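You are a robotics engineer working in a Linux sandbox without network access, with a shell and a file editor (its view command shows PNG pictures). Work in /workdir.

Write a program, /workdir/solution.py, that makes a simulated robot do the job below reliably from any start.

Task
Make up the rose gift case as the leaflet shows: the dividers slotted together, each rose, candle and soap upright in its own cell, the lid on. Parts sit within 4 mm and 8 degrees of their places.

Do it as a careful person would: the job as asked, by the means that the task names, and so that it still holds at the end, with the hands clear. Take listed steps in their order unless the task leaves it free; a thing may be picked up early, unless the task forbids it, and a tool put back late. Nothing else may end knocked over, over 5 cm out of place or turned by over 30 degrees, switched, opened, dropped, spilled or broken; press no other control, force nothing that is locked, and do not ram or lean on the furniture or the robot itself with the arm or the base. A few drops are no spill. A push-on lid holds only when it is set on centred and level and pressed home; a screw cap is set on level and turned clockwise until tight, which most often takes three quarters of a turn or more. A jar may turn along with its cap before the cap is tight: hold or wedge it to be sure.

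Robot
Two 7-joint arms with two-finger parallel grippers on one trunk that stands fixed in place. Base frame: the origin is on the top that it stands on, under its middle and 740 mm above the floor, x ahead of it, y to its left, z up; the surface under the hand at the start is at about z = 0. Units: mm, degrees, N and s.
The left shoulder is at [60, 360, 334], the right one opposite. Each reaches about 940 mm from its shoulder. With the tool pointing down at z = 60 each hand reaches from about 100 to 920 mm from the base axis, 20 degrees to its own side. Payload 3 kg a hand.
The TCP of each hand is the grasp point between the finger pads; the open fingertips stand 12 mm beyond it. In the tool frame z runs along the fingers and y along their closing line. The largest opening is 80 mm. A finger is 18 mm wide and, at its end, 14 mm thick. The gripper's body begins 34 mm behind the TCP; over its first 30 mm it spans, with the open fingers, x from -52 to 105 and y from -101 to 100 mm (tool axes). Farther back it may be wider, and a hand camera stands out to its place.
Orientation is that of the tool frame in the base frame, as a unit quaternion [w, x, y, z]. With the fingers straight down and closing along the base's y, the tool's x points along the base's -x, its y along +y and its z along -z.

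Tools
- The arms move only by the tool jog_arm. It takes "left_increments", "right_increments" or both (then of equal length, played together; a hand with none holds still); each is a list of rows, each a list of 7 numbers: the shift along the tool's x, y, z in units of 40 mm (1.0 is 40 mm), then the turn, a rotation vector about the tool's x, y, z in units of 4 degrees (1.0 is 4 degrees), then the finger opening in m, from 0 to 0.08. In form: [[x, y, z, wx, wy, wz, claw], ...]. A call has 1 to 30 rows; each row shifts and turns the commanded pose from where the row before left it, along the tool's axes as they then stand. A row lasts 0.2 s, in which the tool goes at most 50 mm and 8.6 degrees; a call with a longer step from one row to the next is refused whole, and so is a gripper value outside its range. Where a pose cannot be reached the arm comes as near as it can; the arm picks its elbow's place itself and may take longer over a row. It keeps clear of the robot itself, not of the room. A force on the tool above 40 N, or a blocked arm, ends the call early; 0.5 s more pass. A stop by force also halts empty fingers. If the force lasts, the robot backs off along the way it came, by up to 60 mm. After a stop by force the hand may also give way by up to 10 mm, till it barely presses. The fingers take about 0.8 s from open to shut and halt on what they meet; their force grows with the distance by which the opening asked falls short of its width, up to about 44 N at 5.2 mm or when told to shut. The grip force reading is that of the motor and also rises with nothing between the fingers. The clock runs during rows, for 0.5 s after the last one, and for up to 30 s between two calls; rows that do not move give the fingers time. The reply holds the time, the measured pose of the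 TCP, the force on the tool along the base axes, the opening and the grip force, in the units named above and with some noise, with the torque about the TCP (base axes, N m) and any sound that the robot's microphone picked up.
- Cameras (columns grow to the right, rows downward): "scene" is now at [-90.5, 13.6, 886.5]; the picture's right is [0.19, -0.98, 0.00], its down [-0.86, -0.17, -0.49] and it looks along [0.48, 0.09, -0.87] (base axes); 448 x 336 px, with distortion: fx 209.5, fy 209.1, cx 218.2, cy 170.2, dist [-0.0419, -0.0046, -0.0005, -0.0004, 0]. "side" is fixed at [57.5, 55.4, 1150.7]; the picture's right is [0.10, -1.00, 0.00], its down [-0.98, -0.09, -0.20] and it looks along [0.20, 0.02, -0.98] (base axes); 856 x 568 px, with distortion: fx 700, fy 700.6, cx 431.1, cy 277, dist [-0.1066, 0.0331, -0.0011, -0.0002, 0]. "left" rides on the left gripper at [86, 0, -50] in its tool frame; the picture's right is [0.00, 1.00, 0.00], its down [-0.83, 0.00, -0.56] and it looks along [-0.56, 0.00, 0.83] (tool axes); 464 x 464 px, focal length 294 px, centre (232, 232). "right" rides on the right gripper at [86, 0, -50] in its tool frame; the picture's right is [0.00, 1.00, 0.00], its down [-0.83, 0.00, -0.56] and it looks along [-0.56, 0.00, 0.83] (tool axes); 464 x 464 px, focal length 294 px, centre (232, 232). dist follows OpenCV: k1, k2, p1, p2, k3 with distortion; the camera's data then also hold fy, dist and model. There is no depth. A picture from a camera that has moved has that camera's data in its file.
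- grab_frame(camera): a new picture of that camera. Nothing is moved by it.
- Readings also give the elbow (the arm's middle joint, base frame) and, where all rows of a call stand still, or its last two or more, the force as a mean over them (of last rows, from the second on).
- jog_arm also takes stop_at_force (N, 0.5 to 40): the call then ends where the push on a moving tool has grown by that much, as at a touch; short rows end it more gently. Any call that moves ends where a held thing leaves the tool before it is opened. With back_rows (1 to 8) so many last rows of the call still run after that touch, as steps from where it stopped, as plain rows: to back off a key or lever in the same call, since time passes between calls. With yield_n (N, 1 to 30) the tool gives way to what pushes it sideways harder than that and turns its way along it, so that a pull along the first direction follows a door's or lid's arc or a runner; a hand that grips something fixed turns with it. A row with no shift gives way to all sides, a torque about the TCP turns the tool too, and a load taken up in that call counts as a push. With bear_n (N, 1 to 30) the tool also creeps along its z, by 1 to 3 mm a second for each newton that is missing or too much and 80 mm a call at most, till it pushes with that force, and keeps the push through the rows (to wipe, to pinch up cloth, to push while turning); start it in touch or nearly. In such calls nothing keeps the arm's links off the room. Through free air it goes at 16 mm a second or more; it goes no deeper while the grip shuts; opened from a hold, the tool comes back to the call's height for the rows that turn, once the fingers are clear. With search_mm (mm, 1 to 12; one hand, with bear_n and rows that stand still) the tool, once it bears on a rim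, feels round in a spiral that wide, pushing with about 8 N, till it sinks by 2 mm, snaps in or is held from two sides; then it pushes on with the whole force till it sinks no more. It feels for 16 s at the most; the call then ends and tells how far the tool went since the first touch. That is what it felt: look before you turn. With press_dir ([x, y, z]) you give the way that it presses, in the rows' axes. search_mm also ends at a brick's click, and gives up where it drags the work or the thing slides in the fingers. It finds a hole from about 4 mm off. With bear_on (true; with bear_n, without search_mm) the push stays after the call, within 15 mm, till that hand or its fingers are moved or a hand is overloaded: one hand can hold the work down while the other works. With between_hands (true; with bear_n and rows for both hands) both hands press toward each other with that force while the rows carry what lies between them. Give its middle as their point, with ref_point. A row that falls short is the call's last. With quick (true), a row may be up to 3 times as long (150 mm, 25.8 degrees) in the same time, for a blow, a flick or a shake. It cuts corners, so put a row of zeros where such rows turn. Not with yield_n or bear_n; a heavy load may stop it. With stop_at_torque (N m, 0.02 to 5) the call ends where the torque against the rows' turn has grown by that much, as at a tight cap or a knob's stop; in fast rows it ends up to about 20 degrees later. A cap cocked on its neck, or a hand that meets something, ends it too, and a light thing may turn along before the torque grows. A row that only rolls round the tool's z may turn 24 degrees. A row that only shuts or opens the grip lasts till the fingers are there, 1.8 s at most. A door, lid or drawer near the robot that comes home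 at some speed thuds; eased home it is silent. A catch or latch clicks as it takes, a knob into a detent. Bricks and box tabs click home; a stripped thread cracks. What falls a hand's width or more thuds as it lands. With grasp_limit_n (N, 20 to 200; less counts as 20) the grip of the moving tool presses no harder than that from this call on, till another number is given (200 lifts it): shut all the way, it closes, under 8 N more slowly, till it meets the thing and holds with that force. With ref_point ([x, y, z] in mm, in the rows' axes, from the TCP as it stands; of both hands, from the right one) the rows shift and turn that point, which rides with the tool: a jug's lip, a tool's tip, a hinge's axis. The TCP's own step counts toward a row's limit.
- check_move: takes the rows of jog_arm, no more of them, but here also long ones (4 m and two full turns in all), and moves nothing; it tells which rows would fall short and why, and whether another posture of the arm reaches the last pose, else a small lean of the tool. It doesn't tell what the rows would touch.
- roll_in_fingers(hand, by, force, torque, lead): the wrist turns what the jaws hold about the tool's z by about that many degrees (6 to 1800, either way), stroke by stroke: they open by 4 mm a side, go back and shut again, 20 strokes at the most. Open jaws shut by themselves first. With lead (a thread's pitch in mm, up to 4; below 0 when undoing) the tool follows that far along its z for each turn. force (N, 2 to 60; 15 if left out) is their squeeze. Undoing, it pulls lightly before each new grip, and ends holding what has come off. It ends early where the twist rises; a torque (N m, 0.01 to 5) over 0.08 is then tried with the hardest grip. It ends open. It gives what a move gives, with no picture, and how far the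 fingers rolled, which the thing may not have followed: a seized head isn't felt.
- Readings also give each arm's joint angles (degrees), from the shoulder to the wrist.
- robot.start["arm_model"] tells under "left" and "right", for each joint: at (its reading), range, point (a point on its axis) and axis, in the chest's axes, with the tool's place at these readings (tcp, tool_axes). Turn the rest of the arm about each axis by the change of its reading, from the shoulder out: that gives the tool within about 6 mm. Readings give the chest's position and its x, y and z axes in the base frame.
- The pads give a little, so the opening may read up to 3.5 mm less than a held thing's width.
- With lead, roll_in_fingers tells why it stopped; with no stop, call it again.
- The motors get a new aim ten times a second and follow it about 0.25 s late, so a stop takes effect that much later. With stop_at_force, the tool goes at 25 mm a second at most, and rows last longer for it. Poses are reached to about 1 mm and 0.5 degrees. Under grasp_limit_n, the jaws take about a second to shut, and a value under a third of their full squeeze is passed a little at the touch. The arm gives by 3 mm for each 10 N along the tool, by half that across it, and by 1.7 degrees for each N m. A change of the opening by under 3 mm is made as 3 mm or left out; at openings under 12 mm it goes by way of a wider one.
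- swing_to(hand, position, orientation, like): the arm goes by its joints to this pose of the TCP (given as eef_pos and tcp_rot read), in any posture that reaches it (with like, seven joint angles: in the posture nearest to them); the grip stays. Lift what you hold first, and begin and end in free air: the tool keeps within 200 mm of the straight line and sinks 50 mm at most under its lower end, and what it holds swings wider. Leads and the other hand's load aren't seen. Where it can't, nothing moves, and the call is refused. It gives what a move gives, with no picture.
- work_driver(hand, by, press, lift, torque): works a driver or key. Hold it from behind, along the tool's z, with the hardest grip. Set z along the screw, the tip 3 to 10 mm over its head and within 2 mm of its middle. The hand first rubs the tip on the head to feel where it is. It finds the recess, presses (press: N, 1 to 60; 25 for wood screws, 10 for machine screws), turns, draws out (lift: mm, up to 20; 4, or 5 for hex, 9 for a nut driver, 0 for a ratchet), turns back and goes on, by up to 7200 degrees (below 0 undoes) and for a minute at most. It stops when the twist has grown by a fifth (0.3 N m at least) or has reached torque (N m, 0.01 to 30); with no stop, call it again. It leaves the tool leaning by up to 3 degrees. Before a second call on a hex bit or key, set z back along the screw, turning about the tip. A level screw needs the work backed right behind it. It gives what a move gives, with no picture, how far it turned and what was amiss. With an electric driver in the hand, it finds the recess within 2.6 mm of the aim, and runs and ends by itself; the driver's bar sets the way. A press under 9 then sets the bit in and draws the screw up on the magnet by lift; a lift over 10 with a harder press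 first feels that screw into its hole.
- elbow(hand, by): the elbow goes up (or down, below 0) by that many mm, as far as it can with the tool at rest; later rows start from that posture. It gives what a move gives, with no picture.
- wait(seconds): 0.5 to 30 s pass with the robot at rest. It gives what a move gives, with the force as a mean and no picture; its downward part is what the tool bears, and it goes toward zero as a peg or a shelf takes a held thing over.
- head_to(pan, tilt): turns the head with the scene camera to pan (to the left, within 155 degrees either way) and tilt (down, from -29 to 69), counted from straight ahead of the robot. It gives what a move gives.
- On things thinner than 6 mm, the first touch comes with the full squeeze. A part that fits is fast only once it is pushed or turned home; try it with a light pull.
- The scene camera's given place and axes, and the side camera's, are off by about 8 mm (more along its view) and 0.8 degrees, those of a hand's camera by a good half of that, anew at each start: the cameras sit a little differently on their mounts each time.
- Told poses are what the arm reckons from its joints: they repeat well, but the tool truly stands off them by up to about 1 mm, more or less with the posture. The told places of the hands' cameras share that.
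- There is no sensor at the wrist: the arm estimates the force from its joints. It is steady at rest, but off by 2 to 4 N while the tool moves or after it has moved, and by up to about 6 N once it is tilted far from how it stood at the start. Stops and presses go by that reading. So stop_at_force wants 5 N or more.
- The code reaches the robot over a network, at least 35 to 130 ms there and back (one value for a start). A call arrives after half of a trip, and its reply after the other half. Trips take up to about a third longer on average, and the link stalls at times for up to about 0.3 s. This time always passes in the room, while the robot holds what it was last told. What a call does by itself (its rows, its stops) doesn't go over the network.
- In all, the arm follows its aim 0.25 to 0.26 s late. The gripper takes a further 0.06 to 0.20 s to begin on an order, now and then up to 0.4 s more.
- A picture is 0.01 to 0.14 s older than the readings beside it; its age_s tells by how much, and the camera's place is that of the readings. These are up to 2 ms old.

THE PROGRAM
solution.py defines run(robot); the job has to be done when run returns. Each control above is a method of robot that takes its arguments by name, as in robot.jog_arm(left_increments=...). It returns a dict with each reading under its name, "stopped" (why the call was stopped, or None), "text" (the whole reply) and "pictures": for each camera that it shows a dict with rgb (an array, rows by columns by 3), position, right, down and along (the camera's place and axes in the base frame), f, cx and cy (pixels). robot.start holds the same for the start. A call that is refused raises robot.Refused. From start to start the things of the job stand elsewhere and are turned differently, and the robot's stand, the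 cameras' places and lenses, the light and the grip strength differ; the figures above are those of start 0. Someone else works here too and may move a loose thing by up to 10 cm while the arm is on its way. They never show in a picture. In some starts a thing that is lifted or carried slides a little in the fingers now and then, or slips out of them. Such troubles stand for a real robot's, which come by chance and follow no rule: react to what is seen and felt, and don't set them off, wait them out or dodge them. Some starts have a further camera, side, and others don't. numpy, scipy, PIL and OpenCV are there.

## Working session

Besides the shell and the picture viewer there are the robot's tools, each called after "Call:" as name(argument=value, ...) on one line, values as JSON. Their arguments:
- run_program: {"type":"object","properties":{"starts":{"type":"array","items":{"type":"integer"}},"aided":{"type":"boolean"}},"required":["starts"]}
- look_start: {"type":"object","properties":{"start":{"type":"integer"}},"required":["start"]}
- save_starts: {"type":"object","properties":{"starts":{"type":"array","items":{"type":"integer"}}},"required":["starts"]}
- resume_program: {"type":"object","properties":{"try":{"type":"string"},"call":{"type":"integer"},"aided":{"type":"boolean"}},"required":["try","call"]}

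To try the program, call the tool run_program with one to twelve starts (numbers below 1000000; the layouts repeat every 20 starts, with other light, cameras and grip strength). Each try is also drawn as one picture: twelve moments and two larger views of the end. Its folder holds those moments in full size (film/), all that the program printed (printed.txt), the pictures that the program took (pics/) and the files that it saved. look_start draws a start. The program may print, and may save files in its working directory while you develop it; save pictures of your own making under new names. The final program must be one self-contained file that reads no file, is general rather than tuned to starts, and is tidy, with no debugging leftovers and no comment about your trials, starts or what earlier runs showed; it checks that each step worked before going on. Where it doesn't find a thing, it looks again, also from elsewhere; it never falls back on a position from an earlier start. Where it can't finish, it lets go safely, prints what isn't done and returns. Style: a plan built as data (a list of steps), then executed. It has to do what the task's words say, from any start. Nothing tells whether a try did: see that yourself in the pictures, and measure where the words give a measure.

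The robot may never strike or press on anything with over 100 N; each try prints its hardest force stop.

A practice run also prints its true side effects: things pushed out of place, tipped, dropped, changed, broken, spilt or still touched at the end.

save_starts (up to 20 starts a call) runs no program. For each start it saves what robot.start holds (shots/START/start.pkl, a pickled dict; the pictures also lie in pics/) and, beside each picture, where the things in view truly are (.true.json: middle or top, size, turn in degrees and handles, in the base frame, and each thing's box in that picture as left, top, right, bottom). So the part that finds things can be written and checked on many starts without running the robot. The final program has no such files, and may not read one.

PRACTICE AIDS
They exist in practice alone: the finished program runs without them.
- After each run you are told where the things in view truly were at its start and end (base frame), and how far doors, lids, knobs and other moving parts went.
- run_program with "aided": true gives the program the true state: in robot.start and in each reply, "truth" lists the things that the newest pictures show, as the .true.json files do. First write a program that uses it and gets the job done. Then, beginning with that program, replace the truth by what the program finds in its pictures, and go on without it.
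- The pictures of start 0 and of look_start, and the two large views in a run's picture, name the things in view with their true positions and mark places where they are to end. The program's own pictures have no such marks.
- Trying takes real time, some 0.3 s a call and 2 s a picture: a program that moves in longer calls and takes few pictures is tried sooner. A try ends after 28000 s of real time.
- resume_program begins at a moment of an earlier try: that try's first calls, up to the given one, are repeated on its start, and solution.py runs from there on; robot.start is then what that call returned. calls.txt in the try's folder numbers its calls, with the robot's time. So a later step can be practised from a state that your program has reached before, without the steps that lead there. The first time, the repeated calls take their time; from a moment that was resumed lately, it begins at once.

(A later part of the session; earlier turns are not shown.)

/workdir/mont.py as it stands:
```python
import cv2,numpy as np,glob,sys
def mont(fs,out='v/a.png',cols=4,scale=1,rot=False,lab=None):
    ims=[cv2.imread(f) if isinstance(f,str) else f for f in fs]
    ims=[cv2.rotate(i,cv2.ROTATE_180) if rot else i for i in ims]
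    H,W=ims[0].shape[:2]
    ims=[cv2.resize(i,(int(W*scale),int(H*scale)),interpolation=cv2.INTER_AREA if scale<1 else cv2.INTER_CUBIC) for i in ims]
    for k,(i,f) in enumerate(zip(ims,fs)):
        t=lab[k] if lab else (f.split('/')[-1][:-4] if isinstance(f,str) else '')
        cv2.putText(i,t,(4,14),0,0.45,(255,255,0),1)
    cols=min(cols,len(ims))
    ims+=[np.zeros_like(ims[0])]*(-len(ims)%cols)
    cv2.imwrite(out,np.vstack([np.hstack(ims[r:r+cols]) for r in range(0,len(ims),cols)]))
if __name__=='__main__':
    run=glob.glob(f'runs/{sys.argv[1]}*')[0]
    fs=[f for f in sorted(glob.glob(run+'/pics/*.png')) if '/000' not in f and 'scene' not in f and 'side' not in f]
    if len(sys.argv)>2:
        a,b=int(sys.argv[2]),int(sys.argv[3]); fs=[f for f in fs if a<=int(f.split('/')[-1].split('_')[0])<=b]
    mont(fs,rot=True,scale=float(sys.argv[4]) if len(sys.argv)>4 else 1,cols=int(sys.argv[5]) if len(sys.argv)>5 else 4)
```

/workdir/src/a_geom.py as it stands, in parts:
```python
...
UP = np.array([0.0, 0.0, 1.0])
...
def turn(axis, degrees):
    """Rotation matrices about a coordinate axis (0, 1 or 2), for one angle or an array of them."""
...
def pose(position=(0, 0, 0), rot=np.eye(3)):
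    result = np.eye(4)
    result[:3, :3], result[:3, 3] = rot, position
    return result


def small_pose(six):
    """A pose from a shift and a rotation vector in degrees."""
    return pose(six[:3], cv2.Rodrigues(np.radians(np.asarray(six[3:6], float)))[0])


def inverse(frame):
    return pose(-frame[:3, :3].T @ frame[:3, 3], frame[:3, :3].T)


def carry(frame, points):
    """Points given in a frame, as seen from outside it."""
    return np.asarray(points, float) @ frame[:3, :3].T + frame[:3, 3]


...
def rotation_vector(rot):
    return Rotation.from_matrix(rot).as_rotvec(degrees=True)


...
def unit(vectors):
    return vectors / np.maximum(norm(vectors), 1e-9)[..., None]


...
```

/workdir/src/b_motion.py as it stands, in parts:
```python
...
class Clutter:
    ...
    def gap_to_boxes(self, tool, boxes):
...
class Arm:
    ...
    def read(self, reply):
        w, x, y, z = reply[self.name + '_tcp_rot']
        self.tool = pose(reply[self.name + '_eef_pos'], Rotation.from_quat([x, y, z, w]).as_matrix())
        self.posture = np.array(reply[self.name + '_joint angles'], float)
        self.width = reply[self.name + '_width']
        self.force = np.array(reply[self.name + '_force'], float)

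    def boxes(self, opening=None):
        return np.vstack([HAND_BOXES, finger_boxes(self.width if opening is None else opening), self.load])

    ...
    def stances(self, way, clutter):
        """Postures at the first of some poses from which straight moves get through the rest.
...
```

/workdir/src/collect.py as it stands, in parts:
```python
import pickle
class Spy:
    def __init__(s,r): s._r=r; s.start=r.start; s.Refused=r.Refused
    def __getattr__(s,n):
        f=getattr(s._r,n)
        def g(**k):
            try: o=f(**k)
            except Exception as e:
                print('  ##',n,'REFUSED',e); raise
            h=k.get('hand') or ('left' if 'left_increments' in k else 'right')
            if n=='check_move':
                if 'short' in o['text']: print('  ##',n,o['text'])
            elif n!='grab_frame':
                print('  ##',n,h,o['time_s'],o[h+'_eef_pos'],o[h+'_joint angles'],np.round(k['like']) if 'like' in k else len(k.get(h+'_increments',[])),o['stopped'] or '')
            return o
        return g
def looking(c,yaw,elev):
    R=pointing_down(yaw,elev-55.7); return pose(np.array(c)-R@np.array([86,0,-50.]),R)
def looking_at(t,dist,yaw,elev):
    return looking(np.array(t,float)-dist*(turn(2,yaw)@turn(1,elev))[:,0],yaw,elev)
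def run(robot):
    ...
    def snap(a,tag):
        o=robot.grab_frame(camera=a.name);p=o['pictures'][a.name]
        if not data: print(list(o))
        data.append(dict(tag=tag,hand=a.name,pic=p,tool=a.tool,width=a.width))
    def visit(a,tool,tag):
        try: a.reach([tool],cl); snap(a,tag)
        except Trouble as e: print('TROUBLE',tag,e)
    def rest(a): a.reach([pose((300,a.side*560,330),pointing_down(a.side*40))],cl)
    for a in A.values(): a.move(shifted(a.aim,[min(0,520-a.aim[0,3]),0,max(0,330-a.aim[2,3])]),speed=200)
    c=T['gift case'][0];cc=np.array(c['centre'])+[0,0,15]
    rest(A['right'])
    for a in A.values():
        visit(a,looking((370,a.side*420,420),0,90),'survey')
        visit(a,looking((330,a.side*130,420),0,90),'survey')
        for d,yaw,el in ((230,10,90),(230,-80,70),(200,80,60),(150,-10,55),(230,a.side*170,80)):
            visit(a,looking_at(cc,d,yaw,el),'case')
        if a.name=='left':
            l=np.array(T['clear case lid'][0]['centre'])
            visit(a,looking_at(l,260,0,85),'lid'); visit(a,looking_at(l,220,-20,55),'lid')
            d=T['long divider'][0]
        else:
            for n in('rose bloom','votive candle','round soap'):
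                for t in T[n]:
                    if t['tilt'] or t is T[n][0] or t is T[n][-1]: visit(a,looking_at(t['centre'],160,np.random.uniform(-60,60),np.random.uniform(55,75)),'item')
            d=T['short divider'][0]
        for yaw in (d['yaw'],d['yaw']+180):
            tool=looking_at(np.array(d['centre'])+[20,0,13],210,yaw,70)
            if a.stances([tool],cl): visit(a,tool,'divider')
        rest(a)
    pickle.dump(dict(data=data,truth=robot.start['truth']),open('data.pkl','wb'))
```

Call:
run_program(starts=[8,13], aided=true)

```text
start 8: the program ran to its end; ended at 107 s after 67 calls; force stops 0; side effects: none; picture: runs/005_start8/film.png
truly, at the start (base frame, mm): gift case middle [370.0, -70.0, 16.0], turned 1.0 degrees; long divider middle [221.0, 192.0, 21.0], turned -77.0 degrees; short divider middle [210.0, -330.0, 21.0], turned -91.0 degrees; long divider middle [260.0, 201.0, 21.0], turned -77.0 degrees; short divider middle [250.0, -330.0, 21.0], turned -91.0 degrees; votive candle middle [315.0, -186.0, 24.0], turned -23.0 degrees; votive candle middle [310.0, -331.0, 28.0], turned -91.0 degrees; rose bloom middle [292.0, -448.0, 29.0], turned 31.0 degrees; rose bloom middle [399.0, -187.0, 22.0], turned 67.0 degrees; rose bloom middle [386.0, -313.0, 29.0], turned -177.0 degrees; rose bloom middle [381.0, -434.0, 29.0], turned -135.0 degrees; round soap middle [456.0, -254.0, 27.0], turned -91.0 degrees; round soap middle [456.0, -332.0, 27.0], turned -91.0 degrees; rose bloom middle [484.0, -421.0, 29.0], turned 100.0 degrees; clear case lid middle [445.0, 310.0, 46.0], turned 101.0 degrees; gift case leaflet middle [637.0, -50.0, 133.0], turned -90.0 degrees
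truly, at the end (base frame, mm): gift case middle [370.0, -70.0, 16.0], turned 1.0 degrees; long divider middle [221.0, 192.0, 21.0], turned -77.0 degrees; short divider middle [210.0, -330.0, 21.0], turned -91.0 degrees; long divider middle [260.0, 201.0, 21.0], turned -77.0 degrees; short divider middle [250.0, -330.0, 21.0], turned -91.0 degrees; votive candle middle [315.0, -186.0, 24.0], turned -23.0 degrees; votive candle middle [310.0, -331.0, 28.0], turned -91.0 degrees; rose bloom middle [292.0, -448.0, 29.0], turned 31.0 degrees; rose bloom middle [399.0, -187.0, 22.0], turned 67.0 degrees; rose bloom middle [386.0, -313.0, 29.0], turned -177.0 degrees; rose bloom middle [381.0, -434.0, 29.0], turned -135.0 degrees; round soap middle [456.0, -254.0, 27.0], turned -91.0 degrees; round soap middle [456.0, -332.0, 27.0], turned -91.0 degrees; rose bloom middle [484.0, -421.0, 29.0], turned 100.0 degrees; clear case lid middle [445.0, 310.0, 46.0], turned 101.0 degrees; gift case trimmings board middle [340.0, -331.0, 9.0], turned -91.0 degrees
  ## swing_to right 52.1 [412.3, -63.1, 170.9] [26.2, 16.5, 8.9, 120.7, 11.9, 74.7, 19.0] [ 26.  17.   9. 121.  12.  75.  19.] 
  ## swing_to right 54.9 [368.4, -62.8, 177.5] [40.0, -6.3, 3.1, 154.4, 28.2, 26.9, 98.6] [ 43.  -6.  -0. 154.  27.  27.  99.] 
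  ## swing_to right 58.9 [366.9, -88.3, 147.7] [5.4, -2.3, 37.0, 152.4, -2.3, 32.6, -35.6] [ -0.  -2.  43. 152.  -2.  33. -36.] 
  ## swing_to right 62.0 [369.8, -70.5, 104.9] [18.4, 7.2, 23.1, 151.8, -9.6, 21.6, 60.3] [ 23.   7.  19. 152.  -8.  21.  59.] 
  ## swing_to right 66.4 [352.3, -73.5, 176.6] [55.6, -9.8, -15.6, 160.3, -61.8, 16.5, -92.1] [ 59. -10. -19. 160. -63.  17. -91.] 
  ## swing_to right 70.3 [295.6, -453.2, 111.0] [7.5, 12.7, -37.9, 148.0, -158.6, -30.3, -176.0] [   8.   13.  -38.  148. -159.  -30. -176.] 
  ## swing_to right 74.9 [490.4, -261.8, 111.5] [18.9, 7.2, -6.3, 150.0, -24.9, 20.7, -19.5] [ 14.   7.  -2. 150. -26.  21. -19.] 
  ## swing_to right 76.6 [412.9, -188.2, 103.0] [18.2, 5.7, 6.2, 150.5, 10.4, 34.6, 24.5] [ 16.   6.   8. 151.  11.  35.  24.] 
  ## swing_to right 79.4 [484.0, -420.7, 111.2] [-2.7, 6.2, -5.2, 150.3, -3.9, 24.7, -56.6] [ -7.   6.  -1. 150.  -5.  25. -56.] 
  ## swing_to right 82.5 [323.2, -193.6, 105.6] [-37.5, -21.7, 77.5, 165.2, 60.0, 37.5, 30.6] [-39. -24.  79. 165.  62.  39.  29.] 
  ## swing_to right 87.1 [379.4, -323.3, 112.8] [-51.4, 3.6, 72.9, 157.4, 126.2, -8.9, -125.6] [ -51.    4.   72.  157.  129.   -9. -129.] 
  ## swing_to right 89.0 [307.0, -332.9, 109.7] [-56.8, 13.5, 72.9, 154.5, 147.6, -25.0, -176.1] [ -55.   12.   70.  154.  151.  -25. -181.] 
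  ## swing_to right 93.7 [480.2, -239.6, 113.1] [-18.9, 7.9, 33.0, 149.9, 17.9, 22.9, -18.9] [-20.   8.  34. 150.  18.  23. -19.] 
  ## swing_to right 95.1 [460.7, -252.7, 109.2] [-11.9, 6.7, 25.8, 149.5, -4.3, 30.8, 8.6] [-13.   7.  27. 149.  -5.  31.   9.] 
  ## jog_arm right 96.4 [471.8, -331.6, 107.8] [-16.9, 9.1, 20.1, 144.4, -4.3, 40.8, 5.0] 3 
  ## swing_to right 100.7 [260.2, -317.2, 160.0] [0.3, -12.3, -14.9, 165.9, -152.0, -27.4, -115.7] [   1.  -12.  -15.  166. -153.  -27. -115.] 
  ## swing_to right 101.7 [229.4, -329.6, 162.1] [0.1, -13.4, -15.6, 167.0, -159.8, -31.0, -121.8] [   2.  -13.  -17.  167. -160.  -31. -121.] 
  ## swing_to right 104.8 [414.3, -580.7, 336.5] [-1.4, -39.7, -27.7, 160.0, -69.9, 38.9, -23.4] [ -2. -39. -27. 160. -70.  39. -23.] 
  ## swing_to right 106.7 [300.2, -559.3, 330.4] [-3.1, -51.8, -32.5, 156.7, -26.2, 72.2, 24.0] [ -3. -52. -33. 157. -26.  72.  24.]

start 13: the program ran to its end; ended at 88 s after 58 calls; force stops 0; side effects: none; picture: runs/005_start13/film.png
truly, at the start (base frame, mm): gift case middle [234.0, 5.0, 16.0], turned 104.0 degrees; long divider middle [165.0, 296.0, 21.0], turned -89.0 degrees; short divider middle [174.0, -301.0, 21.0], turned -86.0 degrees; long divider middle [205.0, 297.0, 21.0], turned -89.0 degrees; short divider middle [214.0, -299.0, 21.0], turned -86.0 degrees; votive candle middle [269.0, -217.0, 28.0], turned -86.0 degrees; votive candle middle [260.0, -297.0, 28.0], turned -60.0 degrees; rose bloom middle [280.0, -372.0, 29.0], turned -86.0 degrees; rose bloom middle [329.0, -134.0, 18.0], turned -174.0 degrees; rose bloom middle [339.0, -271.0, 29.0], turned 52.0 degrees; rose bloom middle [355.0, -440.0, 18.0], turned 1.0 degrees; round soap middle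 [414.0, -206.0, 27.0], turned -86.0 degrees; round soap middle [464.0, -283.0, 24.0], turned -91.0 degrees; rose bloom middle [346.0, -348.0, 29.0], turned -128.0 degrees; clear case lid middle [375.0, 386.0, 47.0], turned 53.0 degrees; gift case leaflet middle [589.0, 10.0, 133.0], turned -91.0 degrees
truly, at the end (base frame, mm): gift case middle [234.0, 5.0, 16.0], turned 104.0 degrees; long divider middle [165.0, 296.0, 21.0], turned -89.0 degrees; short divider middle [174.0, -301.0, 21.0], turned -86.0 degrees; long divider middle [205.0, 297.0, 21.0], turned -89.0 degrees; short divider middle [214.0, -299.0, 21.0], turned -86.0 degrees; votive candle middle [269.0, -217.0, 28.0], turned -86.0 degrees; votive candle middle [260.0, -297.0, 28.0], turned -60.0 degrees; rose bloom middle [280.0, -372.0, 29.0], turned -86.0 degrees; rose bloom middle [329.0, -134.0, 18.0], turned -174.0 degrees; rose bloom middle [339.0, -271.0, 29.0], turned 52.0 degrees; rose bloom middle [355.0, -440.0, 18.0], turned 1.0 degrees; round soap middle [414.0, -206.0, 27.0], turned -86.0 degrees; round soap middle [464.0, -283.0, 24.0], turned -91.0 degrees; rose bloom middle [346.0, -348.0, 29.0], turned -128.0 degrees; clear case lid middle [375.0, 386.0, 47.0], turned 53.0 degrees; gift case parts board middle [295.0, 298.0, 9.0], turned -89.0 degrees
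.1, 15.9, 92.3, 23.9] [ 24.  -8.   4. 127.  16.  92.  24.] 
  ## swing_to right 41.4 [275.7, 12.4, 170.9] [34.1, 9.6, 17.4, 132.0, 21.1, 66.9, 28.8] [ 33.  10.  19. 132.  21.  67.  29.] 
  ## swing_to right 42.7 [275.6, 11.7, 260.9] [33.1, 0.2, 17.5, 128.4, 21.8, 79.4, 31.2] [ 33.   0.  17. 128.  22.  80.  31.] 
  ## swing_to right 47.0 [215.8, -26.4, 142.5] [-28.7, 33.2, 85.6, 145.8, -25.9, 58.3, -115.5] [ -29.   32.   86.  146.  -25.   58. -116.] 
  ## swing_to right 49.3 [232.7, 12.5, 267.2] [-55.1, 49.7, 115.4, 153.7, -49.2, 49.9, -181.9] [ -57.   47.  117.  154.  -46.   48. -184.] 
  ## swing_to right 50.6 [232.7, 12.5, 177.2] [-46.2, 37.3, 97.7, 156.6, -56.8, 31.5, -179.5] [ -47.   35.   99.  157.  -55.   30. -181.] 
  ## swing_to right 55.3 [232.1, -8.1, 151.3] [-39.8, 27.9, 97.0, 153.6, -44.8, 41.1, -21.3] [-40.  28.  97. 154. -44.  41. -22.] 
  ## swing_to right 56.9 [230.8, -12.7, 148.0] [-38.9, 25.4, 97.1, 153.3, -41.7, 42.6, 14.2] [-39.  25.  97. 153. -41.  43.  14.] 
  ## swing_to right 59.8 [234.8, 5.4, 105.0] [-11.1, 15.2, 68.8, 153.4, -36.9, 25.1, 101.3] [-14.  18.  71. 153. -41.  27. 104.] 
  ## swing_to right 64.5 [224.5, -4.6, 157.2] [40.3, -9.0, 27.4, 160.3, -42.9, 24.0, -57.4] [ 41.  -9.  27. 160. -43.  24. -57.] 
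  ## swing_to right 65.8 [216.8, 1.6, 176.1] [48.7, -12.5, 20.4, 161.3, -43.8, 23.8, -81.5] [ 49. -13.  20. 161. -44.  24. -81.] 
TROUBLE item the right arm finds no way to [ 291. -388.  109.]
  ## swing_to right 69.5 [336.3, -140.3, 99.4] [-48.8, -21.6, 94.2, 158.5, 60.6, 36.2, 34.5] [-48. -23.  94. 158.  62.  37.  34.] 
  ## swing_to right 72.1 [368.5, -457.3, 97.8] [-109.9, -16.7, 94.7, 157.0, 39.2, 45.5, 0.5] [-109.  -18.   95.  157.   41.   46.   -1.] 
  ## jog_arm right 73.7 [357.8, -358.0, 108.5] [-71.9, -25.1, 78.5, 163.5, 51.2, 46.5, 1.1] 4 
  ## swing_to right 77.1 [277.5, -225.8, 109.2] [-40.7, 23.2, 70.0, 149.3, 157.6, -27.9, -87.0] [-41.  23.  70. 149. 157. -28. -86.] 
TROUBLE item the right arm finds no way to [ 276. -298.  109.]
  ## swing_to right 80.7 [429.4, -82.2, 191.4] [-67.1, 27.0, 98.5, 153.6, 50.4, 12.5, -29.1] [-67.  26.  99. 153.  53.  13. -31.] 
  ## swing_to right 83.7 [412.0, -209.8, 109.3] [-67.4, 17.5, 81.8, 156.9, -41.8, 26.5, -1.7] [-67.  18.  82. 157. -43.  27.  -1.] 
  ## jog_arm right 85.7 [465.0, -282.8, 106.8] [-61.4, 16.7, 66.9, 150.0, -32.8, 31.3, 15.4] 6 
  ## swing_to right 88.4 [299.8, -560.3, 329.9] [-55.6, -45.2, 14.4, 157.9, 11.1, 66.7, -9.6] [-58. -46.  16. 158.  13.  67. -11.]
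```

```bash
cd /workdir; ls runs; cut -c1-220 runs/*_start13/printed.txt
```

```text
002_start8
003_start1
004_start1
005_start13
005_start8
  ## jog_arm left 1.2 [485.1, 10.3, 329.8] [33.6, 0.6, 5.9, 118.2, 0.0, 61.2, 39.6] 3 
  ## jog_arm right 2.6 [519.5, -360.5, 329.9] [3.3, -14.9, -3.2, 135.4, -1.0, 59.4, 0.7] 4 
  ## swing_to right 4.3 [299.8, -559.9, 330.4] [-11.7, -48.4, -25.4, 157.3, -19.8, 69.4, 18.2] [-10. -49. -27. 157. -21.  70.  19.] 
  ## swing_to left 6.2 [412.6, 420.3, 329.9] [-3.4, -10.6, -3.6, 128.9, -4.6, 95.8, -5.9] [ -4. -11.  -3. 129.  -4.  96.  -6.] 
['stopped', 'text', 'taken', 'truth', 'pictures']
  ## swing_to left 8.8 [373.3, 129.8, 329.7] [-31.5, -15.2, 55.8, 126.3, 23.5, 96.2, 15.4] [-34. -17.  58. 126.  24.  97.  14.] 
  ## swing_to left 10.6 [275.8, 12.1, 171.1] [-17.5, 6.6, 65.1, 141.7, 27.2, 57.8, 39.4] [-17.   6.  64. 142.  27.  58.  39.] 
  ## swing_to left 12.9 [232.0, 12.7, 177.2] [3.0, -10.8, 63.0, 148.0, 7.2, 51.1, -21.0] [  3. -11.  63. 148.   7.  51. -21.] 
  ## swing_to left 17.5 [232.5, -6.4, 139.7] [-34.6, 17.6, 92.9, 154.2, -33.9, 30.5, -177.8] [ -35.   17.   94.  154.  -32.   30. -179.] 
  ## swing_to left 18.6 [230.9, -13.0, 147.9] [-37.0, 20.7, 94.7, 154.4, -37.8, 29.7, -189.2] [ -38.   19.   96.  155.  -35.   28. -191.] 
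  ## swing_to left 23.2 [229.4, -2.0, 117.9] [-23.7, 15.8, 81.2, 155.2, -35.0, 25.6, -32.4] [-24.  16.  81. 155. -36.  26. -31.] 
  ## swing_to left 26.5 [234.9, 4.7, 105.4] [-12.7, 12.0, 70.3, 155.6, -31.6, 23.2, 76.7] [-15.  13.  72. 155. -35.  24.  79.] 
  ## swing_to left 31.1 [216.5, 8.0, 177.0] [68.9, -13.1, -1.2, 162.1, -51.6, 26.9, -76.3] [ 71. -13.  -4. 162. -52.  27. -76.] 
  ## swing_to left 33.7 [403.0, 386.8, 220.4] [11.9, -8.0, -15.5, 142.9, -3.3, 74.2, -0.8] [ 10.  -8. -14. 143.  -3.  74.  -1.] 
  ## swing_to REFUSED it found no way there; nothing moved
TROUBLE lid the left arm cannot swing there: it found no way there; nothing moved
  ## swing_to left 36.0 [299.7, 559.9, 330.2] [-18.7, -46.5, -19.2, 157.7, -15.1, 67.8, 13.7] [-18. -47. -20. 158. -16.  68.  14.] 
  ## swing_to right 38.1 [412.9, -419.8, 330.2] [-4.6, -10.5, -2.4, 128.8, -4.4, 95.9, -6.0] [ -5. -11.  -2. 129.  -4.  96.  -6.] 
  ## swing_to right 39.9 [373.1, -129.3, 329.9] [22.7, -8.4, 5.2, 127.1, 15.9, 92.3, 23.9] [ 24.  -8.   4. 127.  16.  92.  24.] 
  ## swing_to right 41.4 [275.7, 12.4, 170.9] [34.1, 9.6, 17.4, 132.0, 21.1, 66.9, 28.8] [ 33.  10.  19. 132.  21.  67.  29.] 
  ## swing_to right 42.7 [275.6, 11.7, 260.9] [33.1, 0.2, 17.5, 128.4, 21.8, 79.4, 31.2] [ 33.   0.  17. 128.  22.  80.  31.] 
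  ## swing_to right 47.0 [215.8, -26.4, 142.5] [-28.7, 33.2, 85.6, 145.8, -25.9, 58.3, -115.5] [ -29.   32.   86.  146.  -25.   58. -116.] 
  ## swing_to right 49.3 [232.7, 12.5, 267.2] [-55.1, 49.7, 115.4, 153.7, -49.2, 49.9, -181.9] [ -57.   47.  117.  154.  -46.   48. -184.] 
  ## swing_to right 50.6 [232.7, 12.5, 177.2] [-46.2, 37.3, 97.7, 156.6, -56.8, 31.5, -179.5] [ -47.   35.   99.  157.  -55.   30. -181.] 
  ## swing_to right 55.3 [232.1, -8.1, 151.3] [-39.8, 27.9, 97.0, 153.6, -44.8, 41.1, -21.3] [-40.  28.  97. 154. -44.  41. -22.] 
  ## swing_to right 56.9 [230.8, -12.7, 148.0] [-38.9, 25.4, 97.1, 153.3, -41.7, 42.6, 14.2] [-39.  25.  97. 153. -41.  43.  14.] 
  ## swing_to right 59.8 [234.8, 5.4, 105.0] [-11.1, 15.2, 68.8, 153.4, -36.9, 25.1, 101.3] [-14.  18.  71. 153. -41.  27. 104.] 
  ## swing_to right 64.5 [224.5, -4.6, 157.2] [40.3, -9.0, 27.4, 160.3, -42.9, 24.0, -57.4] [ 41.  -9.  27. 160. -43.  24. -57.] 
  ## swing_to right 65.8 [216.8, 1.6, 176.1] [48.7, -12.5, 20.4, 161.3, -43.8, 23.8, -81.5] [ 49. -13.  20. 161. -44.  24. -81.] 
TROUBLE item the right arm finds no way to [ 291. -388.  109.]
  ## swing_to right 69.5 [336.3, -140.3, 99.4] [-48.8, -21.6, 94.2, 158.5, 60.6, 36.2, 34.5] [-48. -23.  94. 158.  62.  37.  34.] 
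  ## swing_to right 72.1 [368.5, -457.3, 97.8] [-109.9, -16.7, 94.7, 157.0, 39.2, 45.5, 0.5] [-109.  -18.   95.  157.   41.   46.   -1.] 
  ## jog_arm right 73.7 [357.8, -358.0, 108.5] [-71.9, -25.1, 78.5, 163.5, 51.2, 46.5, 1.1] 4 
  ## swing_to right 77.1 [277.5, -225.8, 109.2] [-40.7, 23.2, 70.0, 149.3, 157.6, -27.9, -87.0] [-41.  23.  70. 149. 157. -28. -86.] 
TROUBLE item the right arm finds no way to [ 276. -298.  109.]
  ## swing_to right 80.7 [429.4, -82.2, 191.4] [-67.1, 27.0, 98.5, 153.6, 50.4, 12.5, -29.1] [-67.  26.  99. 153.  53.  13. -31.] 
  ## swing_to right 83.7 [412.0, -209.8, 109.3] [-67.4, 17.5, 81.8, 156.9, -41.8, 26.5, -1.7] [-67.  18.  82. 157. -43.  27.  -1.] 
  ## jog_arm right 85.7 [465.0, -282.8, 106.8] [-61.4, 16.7, 66.9, 150.0, -32.8, 31.3, 15.4] 6 
  ## swing_to right 88.4 [299.8, -560.3, 329.9] [-55.6, -45.2, 14.4, 157.9, 11.1, 66.7, -9.6] [-58. -46.  16. 158.  13.  67. -11.] 
```

```bash
cd /workdir; ls runs/005_start8; python3 - <<'E'
import pickle
exec(open('src/a_geom.py').read())
from mont import *
for r in ('005_start8','005_start13'):
  D=pickle.load(open(f'runs/{r}/data.pkl','rb'))['data']
  for h in('left','right'):
    M=[]
    for d in D:
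        if d['hand']!=h: continue
        p=d['pic'];C=pose(p['position'],np.array([p['right'],p['down'],p['along']]).T)
        m=inverse(d['tool'])@C;M.append(np.r_[m[:3,3],rotation_vector(m[:3,:3])])
    print(h,np.mean(M,0).round(2),np.std(M,0).round(2))
D=pickle.load(open(f'runs/005_start8/data.pkl','rb'))['data']
mont([d['pic']['rgb'][...,::-1].copy() for d in D],cols=6,scale=0.62,rot=True,lab=[d['tag']+d['hand'][0] for d in D])
E
```

```text
calls.txt
data.pkl
film
film.png
pics
printed.txt
solution.py
left [ 86.43   0.16 -51.22 -26.74 -26.75  87.1 ] [0.29 0.39 0.2  0.15 0.15 0.06]
right [ 85.91  -0.4  -50.34 -26.7  -26.78  87.13] [0.41 0.5  0.2  0.1  0.09 0.06]
left [ 8.653e+01  6.000e-02 -5.094e+01 -2.676e+01 -2.689e+01  8.707e+01] [0.3  0.33 0.29 0.07 0.12 0.05]
right [ 86.19   0.33 -50.31 -26.79 -26.81  87.01] [0.33 0.29 0.15 0.05 0.05 0.05]
```

View /workdir/v/a.png

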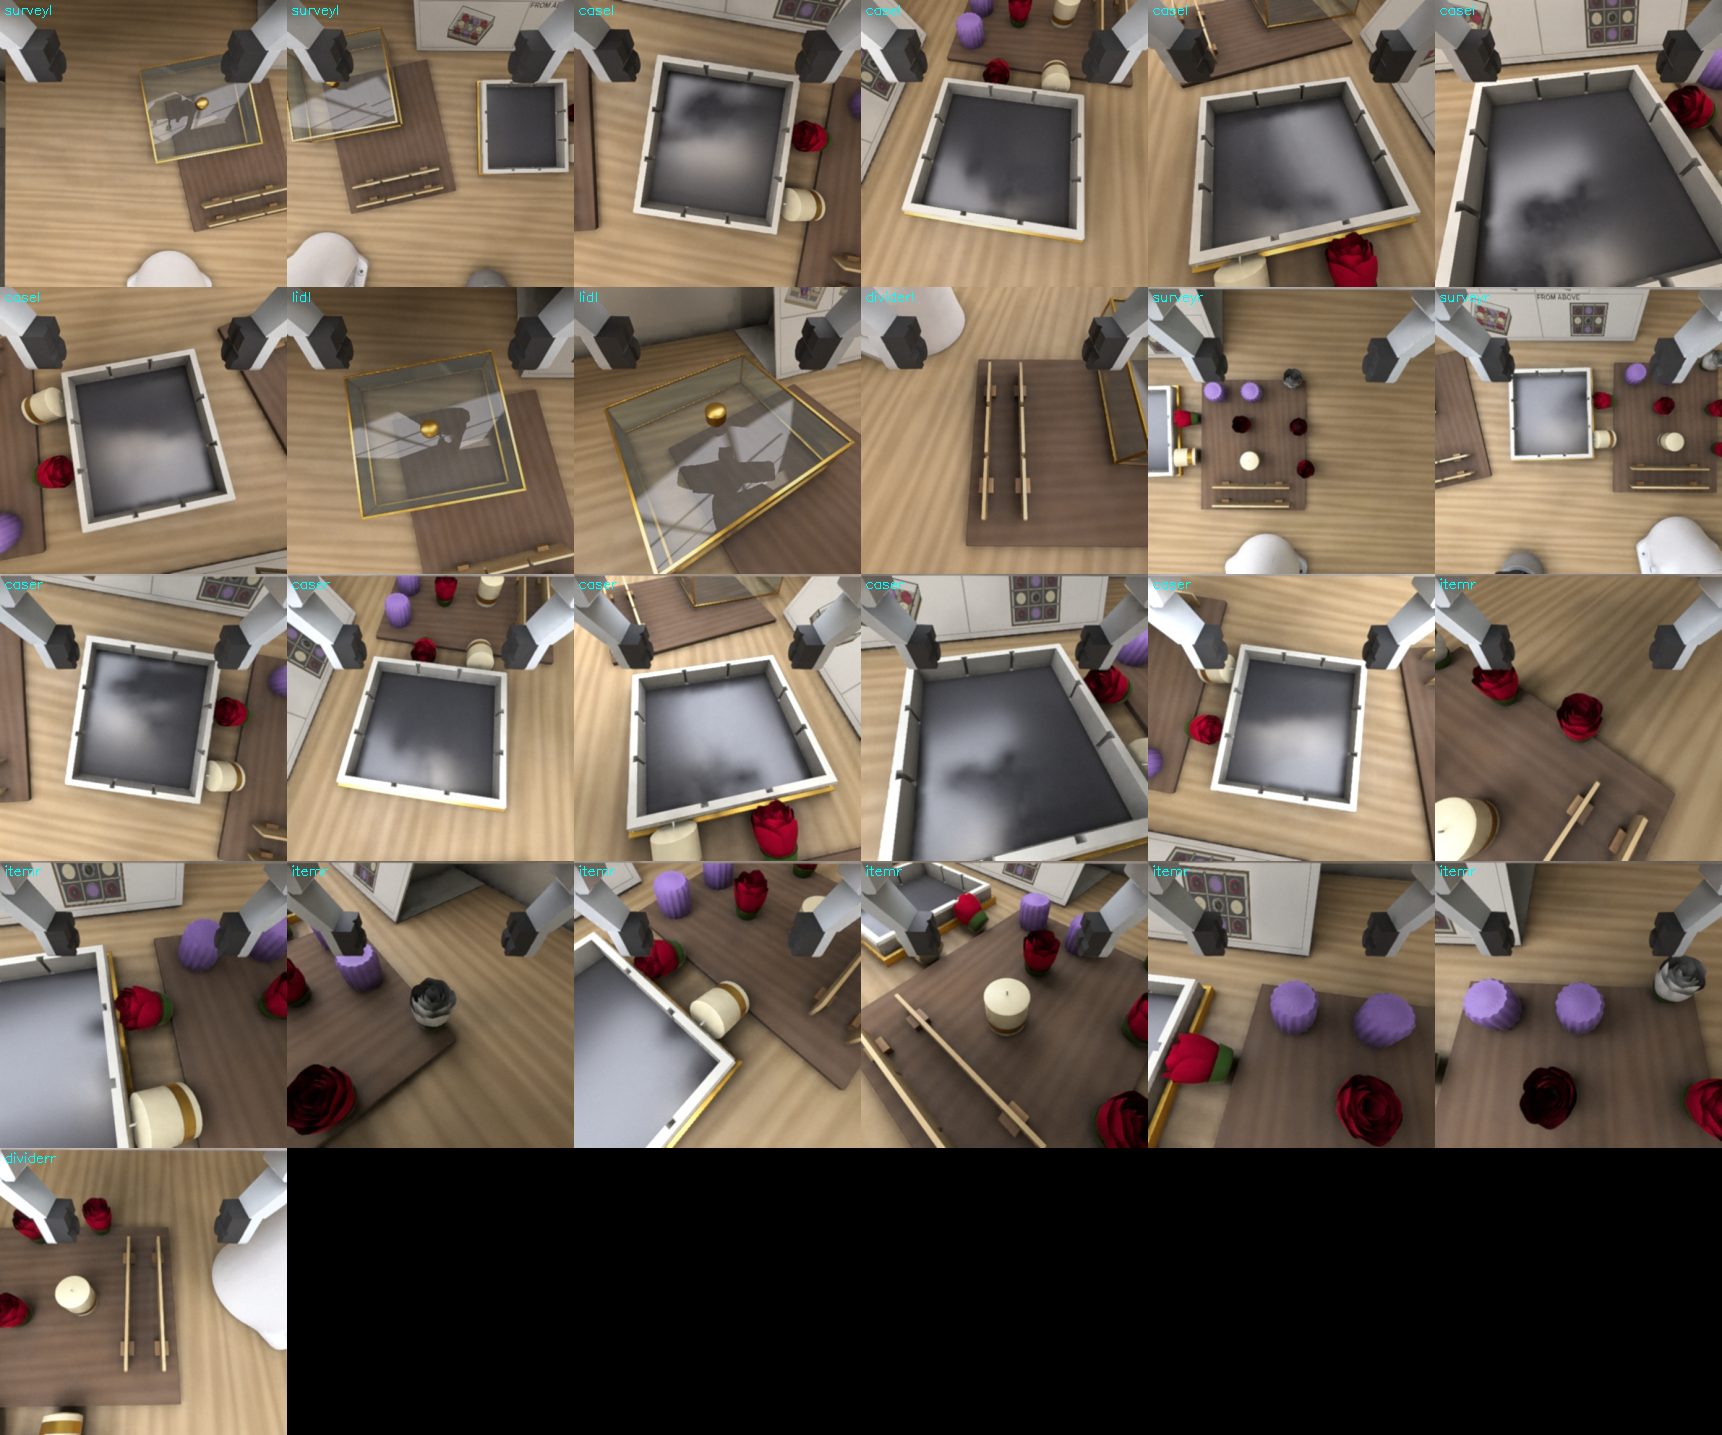

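```bash
cd /workdir; cat > dev_case.py <<'E'
import pickle,sys
exec(open('src/a_geom.py').read())
from mont import mont
F,C=294.,232.
def cam(p): return pose(p['position'],np.array([p['right'],p['down'],p['along']]).T)
def proj(Cm,P):
    L=(P-Cm[:3,3])@Cm[:3,:3]; return L[...,:2]/L[...,2:]*F+C-OFF
OFF=0.5
def samp(im,uv): return cv2.remap(im,uv[...,0].astype('f4'),uv[...,1].astype('f4'),cv2.INTER_CUBIC,borderMode=cv2.BORDER_REPLICATE)
names=['ia','ib','oa','ob','ga','gb','gw','gd','top','floor']
g0=np.array([90,81,98,89,30,27,3.5,4.5,31,5.])
def model(g):
    ia,ib,oa,ob,ga,gb,gw,gd,top,fl=g
    P=[];T=[];O=[];K=[]
    for ax,(i,o,li,gg) in enumerate(((ia,oa,ib,gb),(ib,ob,ia,ga))):
        e=np.eye(3)[ax];t=np.eye(3)[1-ax];L=(81,90)[ax];G=(27,30)[ax]
        for s in(1,-1):
            for u in np.arange(-L+5,L-4,3.):
                P.append(s*o*e+u*t+top*UP);T.append(t);O.append(s*e);K.append(1)
                if abs(abs(u)-G)>7:
                    P.append(s*i*e+u*t+top*UP);T.append(t);O.append(-s*e);K.append(0)
                    P.append(s*i*e+u*t+fl*UP);T.append(t);O.append(-s*e);K.append(4)
            for k in(1,-1):
                for u in(-1,0,1):
                    P.append(s*(i+gd)*e+(k*gg+u)*t+top*UP);T.append(t);O.append(-s*e);K.append(2)
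                for m in(1,-1):
                    for u in (1.5,2.5):
                        P.append(s*(i+u)*e+(k*gg+m*gw)*t+top*UP);T.append(e);O.append(-m*t);K.append(3)
    return np.array(P),np.array(T),np.array(O),np.array(K)
def search(im,Cm,W,m,rng):
    P,T,O,K=m;Pw=carry(W,P);uv=proj(Cm,Pw)
    t=unit(proj(Cm,carry(W,P+T*.5))-uv);n=t[:,::-1]*[1,-1];n*=np.sign(((proj(Cm,carry(W,P+O*.5))-uv)*n).sum(1))[:,None]
    s=np.arange(-rng-1,rng+1.01,.25)
    pr=samp(im,uv[:,None]+s[:,None]*n[:,None]);d=pr[:,:-8]-pr[:,8:];s=s[4:-4]
    k=d.argmax(1);kk=np.clip(k,1,len(s)-2);r=np.arange(len(k))
    a,b,c=d[r,kk-1],d[r,kk],d[r,kk+1];off=s[kk]+.25*.5*(a-c)/np.minimum(a-2*b+c,-1e-6)
    ok=(k==kk)&(b>12)&(uv>6).all(1)&(uv<458).all(1)&~((uv[:,1]>318)&(abs(uv[:,0]-232)>105))
    cl=carry(inverse(W),Cm[:3,3])
    ok&=(K!=4)|(((cl-P)*O).sum(1)>40)
    return ok,uv+off[:,None]*n,n
for r in sys.argv[1:]:
    D=pickle.load(open(f'runs/{r}/data.pkl','rb'));t=[t for t in D['truth'] if t['name']=='gift case'][0]
    for h in('left','right'):
        V=[d['pic'] for d in D['data'] if d['hand']==h and d['tag']=='case']
        ims=[cv2.GaussianBlur(p['rgb'][...,2].astype('f4'),(0,0),.6) for p in V]
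        x=np.r_[t['centre'][:2],t['yaw'],np.zeros(6),g0,0]
        Wf=lambda x:pose([x[0],x[1],0],turn(2,x[2]))
        for it,rng in enumerate((10,7,5,3,2,2,2)):
            m=model(x[9:19]);S=[search(im,cam(p)@small_pose(x[3:9]),Wf(x),m,rng) for p,im in zip(V,ims)]
            def res(x,split=False):
                P=carry(Wf(x),model(x[9:19])[0] if it>2 else m[0])
                R=[(((proj(cam(p)@small_pose(x[3:9]),P)-q)*n).sum(1)+x[19])[ok&((m[3]<2)|(it>2))] for p,(ok,q,n) in zip(V,S)]
                if split: return R
                return np.concatenate(R+[x[3:6]/4*.3,x[6:9]/.5*.3,(x[9:19]-g0)*.05,x[19:]*.5])
            x=least_squares(res,x,loss='soft_l1',f_scale=.4 if it>2 else 1.5).x
        print(r,h,'pose',x[:3].round(2),t['centre'],t['yaw'],'lens',x[3:9].round(2),'bias',x[19].round(2))
        print('   ',dict(zip(names,x[9:19].round(2).tolist())),[round(float(np.median(abs(q))),2) for q in res(x,1)])
E
python3 dev_case.py 005_start8 005_start13
```

```text
005_start8 left pose [369.87 -69.51   1.29] [370.0, -70.0, 16.0] 1.0 lens [ 0.46  0.77  7.42 -0.36 -0.2  -0.09] bias 0.41
    {'ia': 90.77, 'ib': 81.8, 'oa': 98.07, 'ob': 88.98, 'ga': 30.79, 'gb': 27.8, 'gw': 3.51, 'gd': 4.0, 'top': 31.42, 'floor': 5.76} [0.15, 0.21, 0.21, 0.13, 0.25]
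005_start8 right pose [370.37 -69.9    1.59] [370.0, -70.0, 16.0] 1.0 lens [ 2.15  4.15 -7.55  0.08 -0.13 -0.15] bias 0.65
    {'ia': 91.03, 'ib': 81.98, 'oa': 98.03, 'ob': 89.04, 'ga': 30.82, 'gb': 27.8, 'gw': 3.64, 'gd': 4.02, 'top': 31.1, 'floor': 5.63} [0.18, 0.16, 0.27, 0.2, 0.25]
005_start13 left pose [233.74   4.14 104.51] [234.0, 5.0, 16.0] 104.0 lens [ 2.1  -3.29  3.55  0.39  0.07 -0.04] bias 0.24
    {'ia': 90.6, 'ib': 81.62, 'oa': 97.94, 'ob': 88.92, 'ga': 30.77, 'gb': 27.71, 'gw': 3.53, 'gd': 4.05, 'top': 31.11, 'floor': 5.47} [0.15, 0.14, 0.33, 0.22, 0.13]
005_start13 right pose [234.59   4.69 103.97] [234.0, 5.0, 16.0] 104.0 lens [-1.55 -1.67 13.02  0.34 -0.66  0.18] bias -0.82
    {'ia': 88.72, 'ib': 79.85, 'oa': 98.14, 'ob': 89.06, 'ga': 30.39, 'gb': 27.49, 'gw': 2.52, 'gd': 4.01, 'top': 30.29, 'floor': 4.97} [0.13, 0.24, 0.39, 0.24, 0.43]
```

```bash
cd /workdir; python3 - <<'E'
s=open('dev_case.py').read()
s=s.replace("g0=np.array([90,81,98,89,30,27,3.5,4.5,31,5.])","g0=np.array([91,82,98,89,30.83,27.83,3.5,4,31,5.5])")
s=s.replace("def proj(Cm,P):\n    L=(P-Cm[:3,3])@Cm[:3,:3]; return L[...,:2]/L[...,2:]*F+C-OFF","def proj(Cm,P,f=None):\n    L=(P-Cm[:3,3])@Cm[:3,:3]; u=L[...,:2]/L[...,2:]; f=x[20:] if f is None else f; return u*(1+f[1]*(u**2).sum(-1,keepdims=True)/100)*F*(1+f[0]/100)+C-OFF")
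s=s.replace("g0,0]","g0,0,0,0]").replace("small_pose(x[3:9]),P)-q)","small_pose(x[3:9]),P,x[20:])-q)").replace("x[19:]*.5]","x[19:20]*.5,x[20:]*.1]").replace("'bias',x[19].round(2)","'bias,f,k',x[19:].round(2)")
s=s.replace("(10,7,5,3,2,2,2)","(14,10,7,5,3,2,2,2,2)").replace("it>2","it>4").replace("x[3:6]/4*.3","x[3:6]/6*.3")
s=s.replace("if d['hand']==h and d['tag']=='case']","if d['hand']==h and d['tag']in('case','survey')][1:]")
open('dev_case.py','w').write(s)
E
python3 dev_case.py 005_start8 005_start13
```

```text
005_start8 left pose [369.86 -69.53   1.31] [370.0, -70.0, 16.0] 1.0 lens [ 0.41  0.43  7.86 -0.43 -0.18 -0.12] bias,f,k [ 0.51  0.66 -0.13]
    {'ia': 90.24, 'ib': 81.31, 'oa': 97.36, 'ob': 88.35, 'ga': 30.59, 'gb': 27.6, 'gw': 3.57, 'gd': 3.97, 'top': 31.05, 'floor': 5.49} [0.17, 0.13, 0.19, 0.19, 0.18, 0.23]
005_start8 right pose [370.36 -69.91   1.48] [370.0, -70.0, 16.0] 1.0 lens [ 2.09  3.79 -6.46  0.01 -0.12 -0.04] bias,f,k [ 0.62  0.22 -0.56]
    {'ia': 90.57, 'ib': 81.52, 'oa': 97.61, 'ob': 88.6, 'ga': 30.66, 'gb': 27.67, 'gw': 3.59, 'gd': 3.99, 'top': 30.83, 'floor': 5.49} [0.24, 0.17, 0.14, 0.24, 0.21, 0.26]
005_start13 left pose [233.75   4.16 104.3 ] [234.0, 5.0, 16.0] 104.0 lens [ 1.96 -3.04  3.9   0.44  0.1   0.19] bias,f,k [ 0.34  0.25 -0.26]
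    {'ia': 90.37, 'ib': 81.41, 'oa': 97.57, 'ob': 88.57, 'ga': 30.64, 'gb': 27.61, 'gw': 3.57, 'gd': 4.04, 'top': 31.03, 'floor': 5.48} [0.22, 0.15, 0.15, 0.39, 0.18, 0.14]
005_start13 right pose [234.54   4.65 103.95] [234.0, 5.0, 16.0] 104.0 lens [-1.64 -1.96 11.1   0.29 -0.65  0.22] bias,f,k [ 0.48  0.14 -0.46]
    {'ia': 90.3, 'ib': 81.34, 'oa': 97.43, 'ob': 88.52, 'ga': 30.62, 'gb': 27.61, 'gw': 3.57, 'gd': 4.02, 'top': 30.76, 'floor': 5.35} [0.14, 0.16, 0.28, 0.46, 0.29, 0.38]
```

```bash
cd /workdir; python3 - <<'E'
s=open('src/collect.py').read()
s=s.replace("class Spy:","LOG=open('log.txt','w')\ndef log(*a): print(*a,file=LOG,flush=True)\nclass Spy:").replace("print('  ##'","log('  ##'").replace("print('TROUBLE'","log('TROUBLE'").replace("        if not data: print(list(o))\n","")
s=s.replace("o=robot.grab_frame(camera=a.name)","a.read(robot.wait(seconds=0.5)); o=robot.grab_frame(camera=a.name)").replace("elif n!='grab_frame'","elif n not in('grab_frame','wait')")
s=s.replace("""        visit(a,looking((370,a.side*420,420),0,90),'survey')
        visit(a,looking((330,a.side*130,420),0,90),'survey')
""","""        visit(a,looking((400,a.side*390,440),0,90),'survey')
        visit(a,looking((340,a.side*230,420),-a.side*20,85),'survey')
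        visit(a,looking((400,a.side*40,420),0,90),'survey')
""")
s=s.replace("""    def rest(a)""","""    def view(a,t,dist,els,tag,yaws=range(-180,180,30)):
        best=[]
        for yaw in yaws:
            tool=looking_at(t,dist,yaw,np.random.uniform(*els))
            st=a.stances([tool],cl) if cl.gap_to_boxes(tool,a.boxes())>20 else []
            if st: best.append((st[0][0],tool))
        if best: visit(a,max(best,key=lambda b:b[0])[1],tag)
    def rest(a)""")
s=s.replace("visit(a,looking_at(l,220,-20,55),'lid')","view(a,l,240,(55,70),'lid')")
s=s.replace("visit(a,looking_at(t['centre'],160,np.random.uniform(-60,60),np.random.uniform(55,75)),'item')","view(a,t['centre'],165,(55,75),'item')")
s=s.replace("""        for yaw in (d['yaw'],d['yaw']+180):
            tool=looking_at(np.array(d['centre'])+[20,0,13],210,yaw,70)
            if a.stances([tool],cl): visit(a,tool,'divider')
""","""        view(a,np.array(d['centre'])+[20,0,13],220,(70,85),'divider',(d['yaw'],d['yaw']+180)*3)
""")
s=s.replace("((230,10,90),(230,-80,70),(200,80,60),(150,-10,55),(230,a.side*170,80))","((230,10,90),(220,-70,70),(170,-10,60),(220,70,70))")
s=s.replace("truth=robot.start['truth'])","truth=robot.start['truth'],start={k:v for k,v in robot.start.items()})")
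open('src/collect.py','w').write(s)
E
cat src/a_geom.py src/b_motion.py src/collect.py > solution.py
```

```text
(no output)
```

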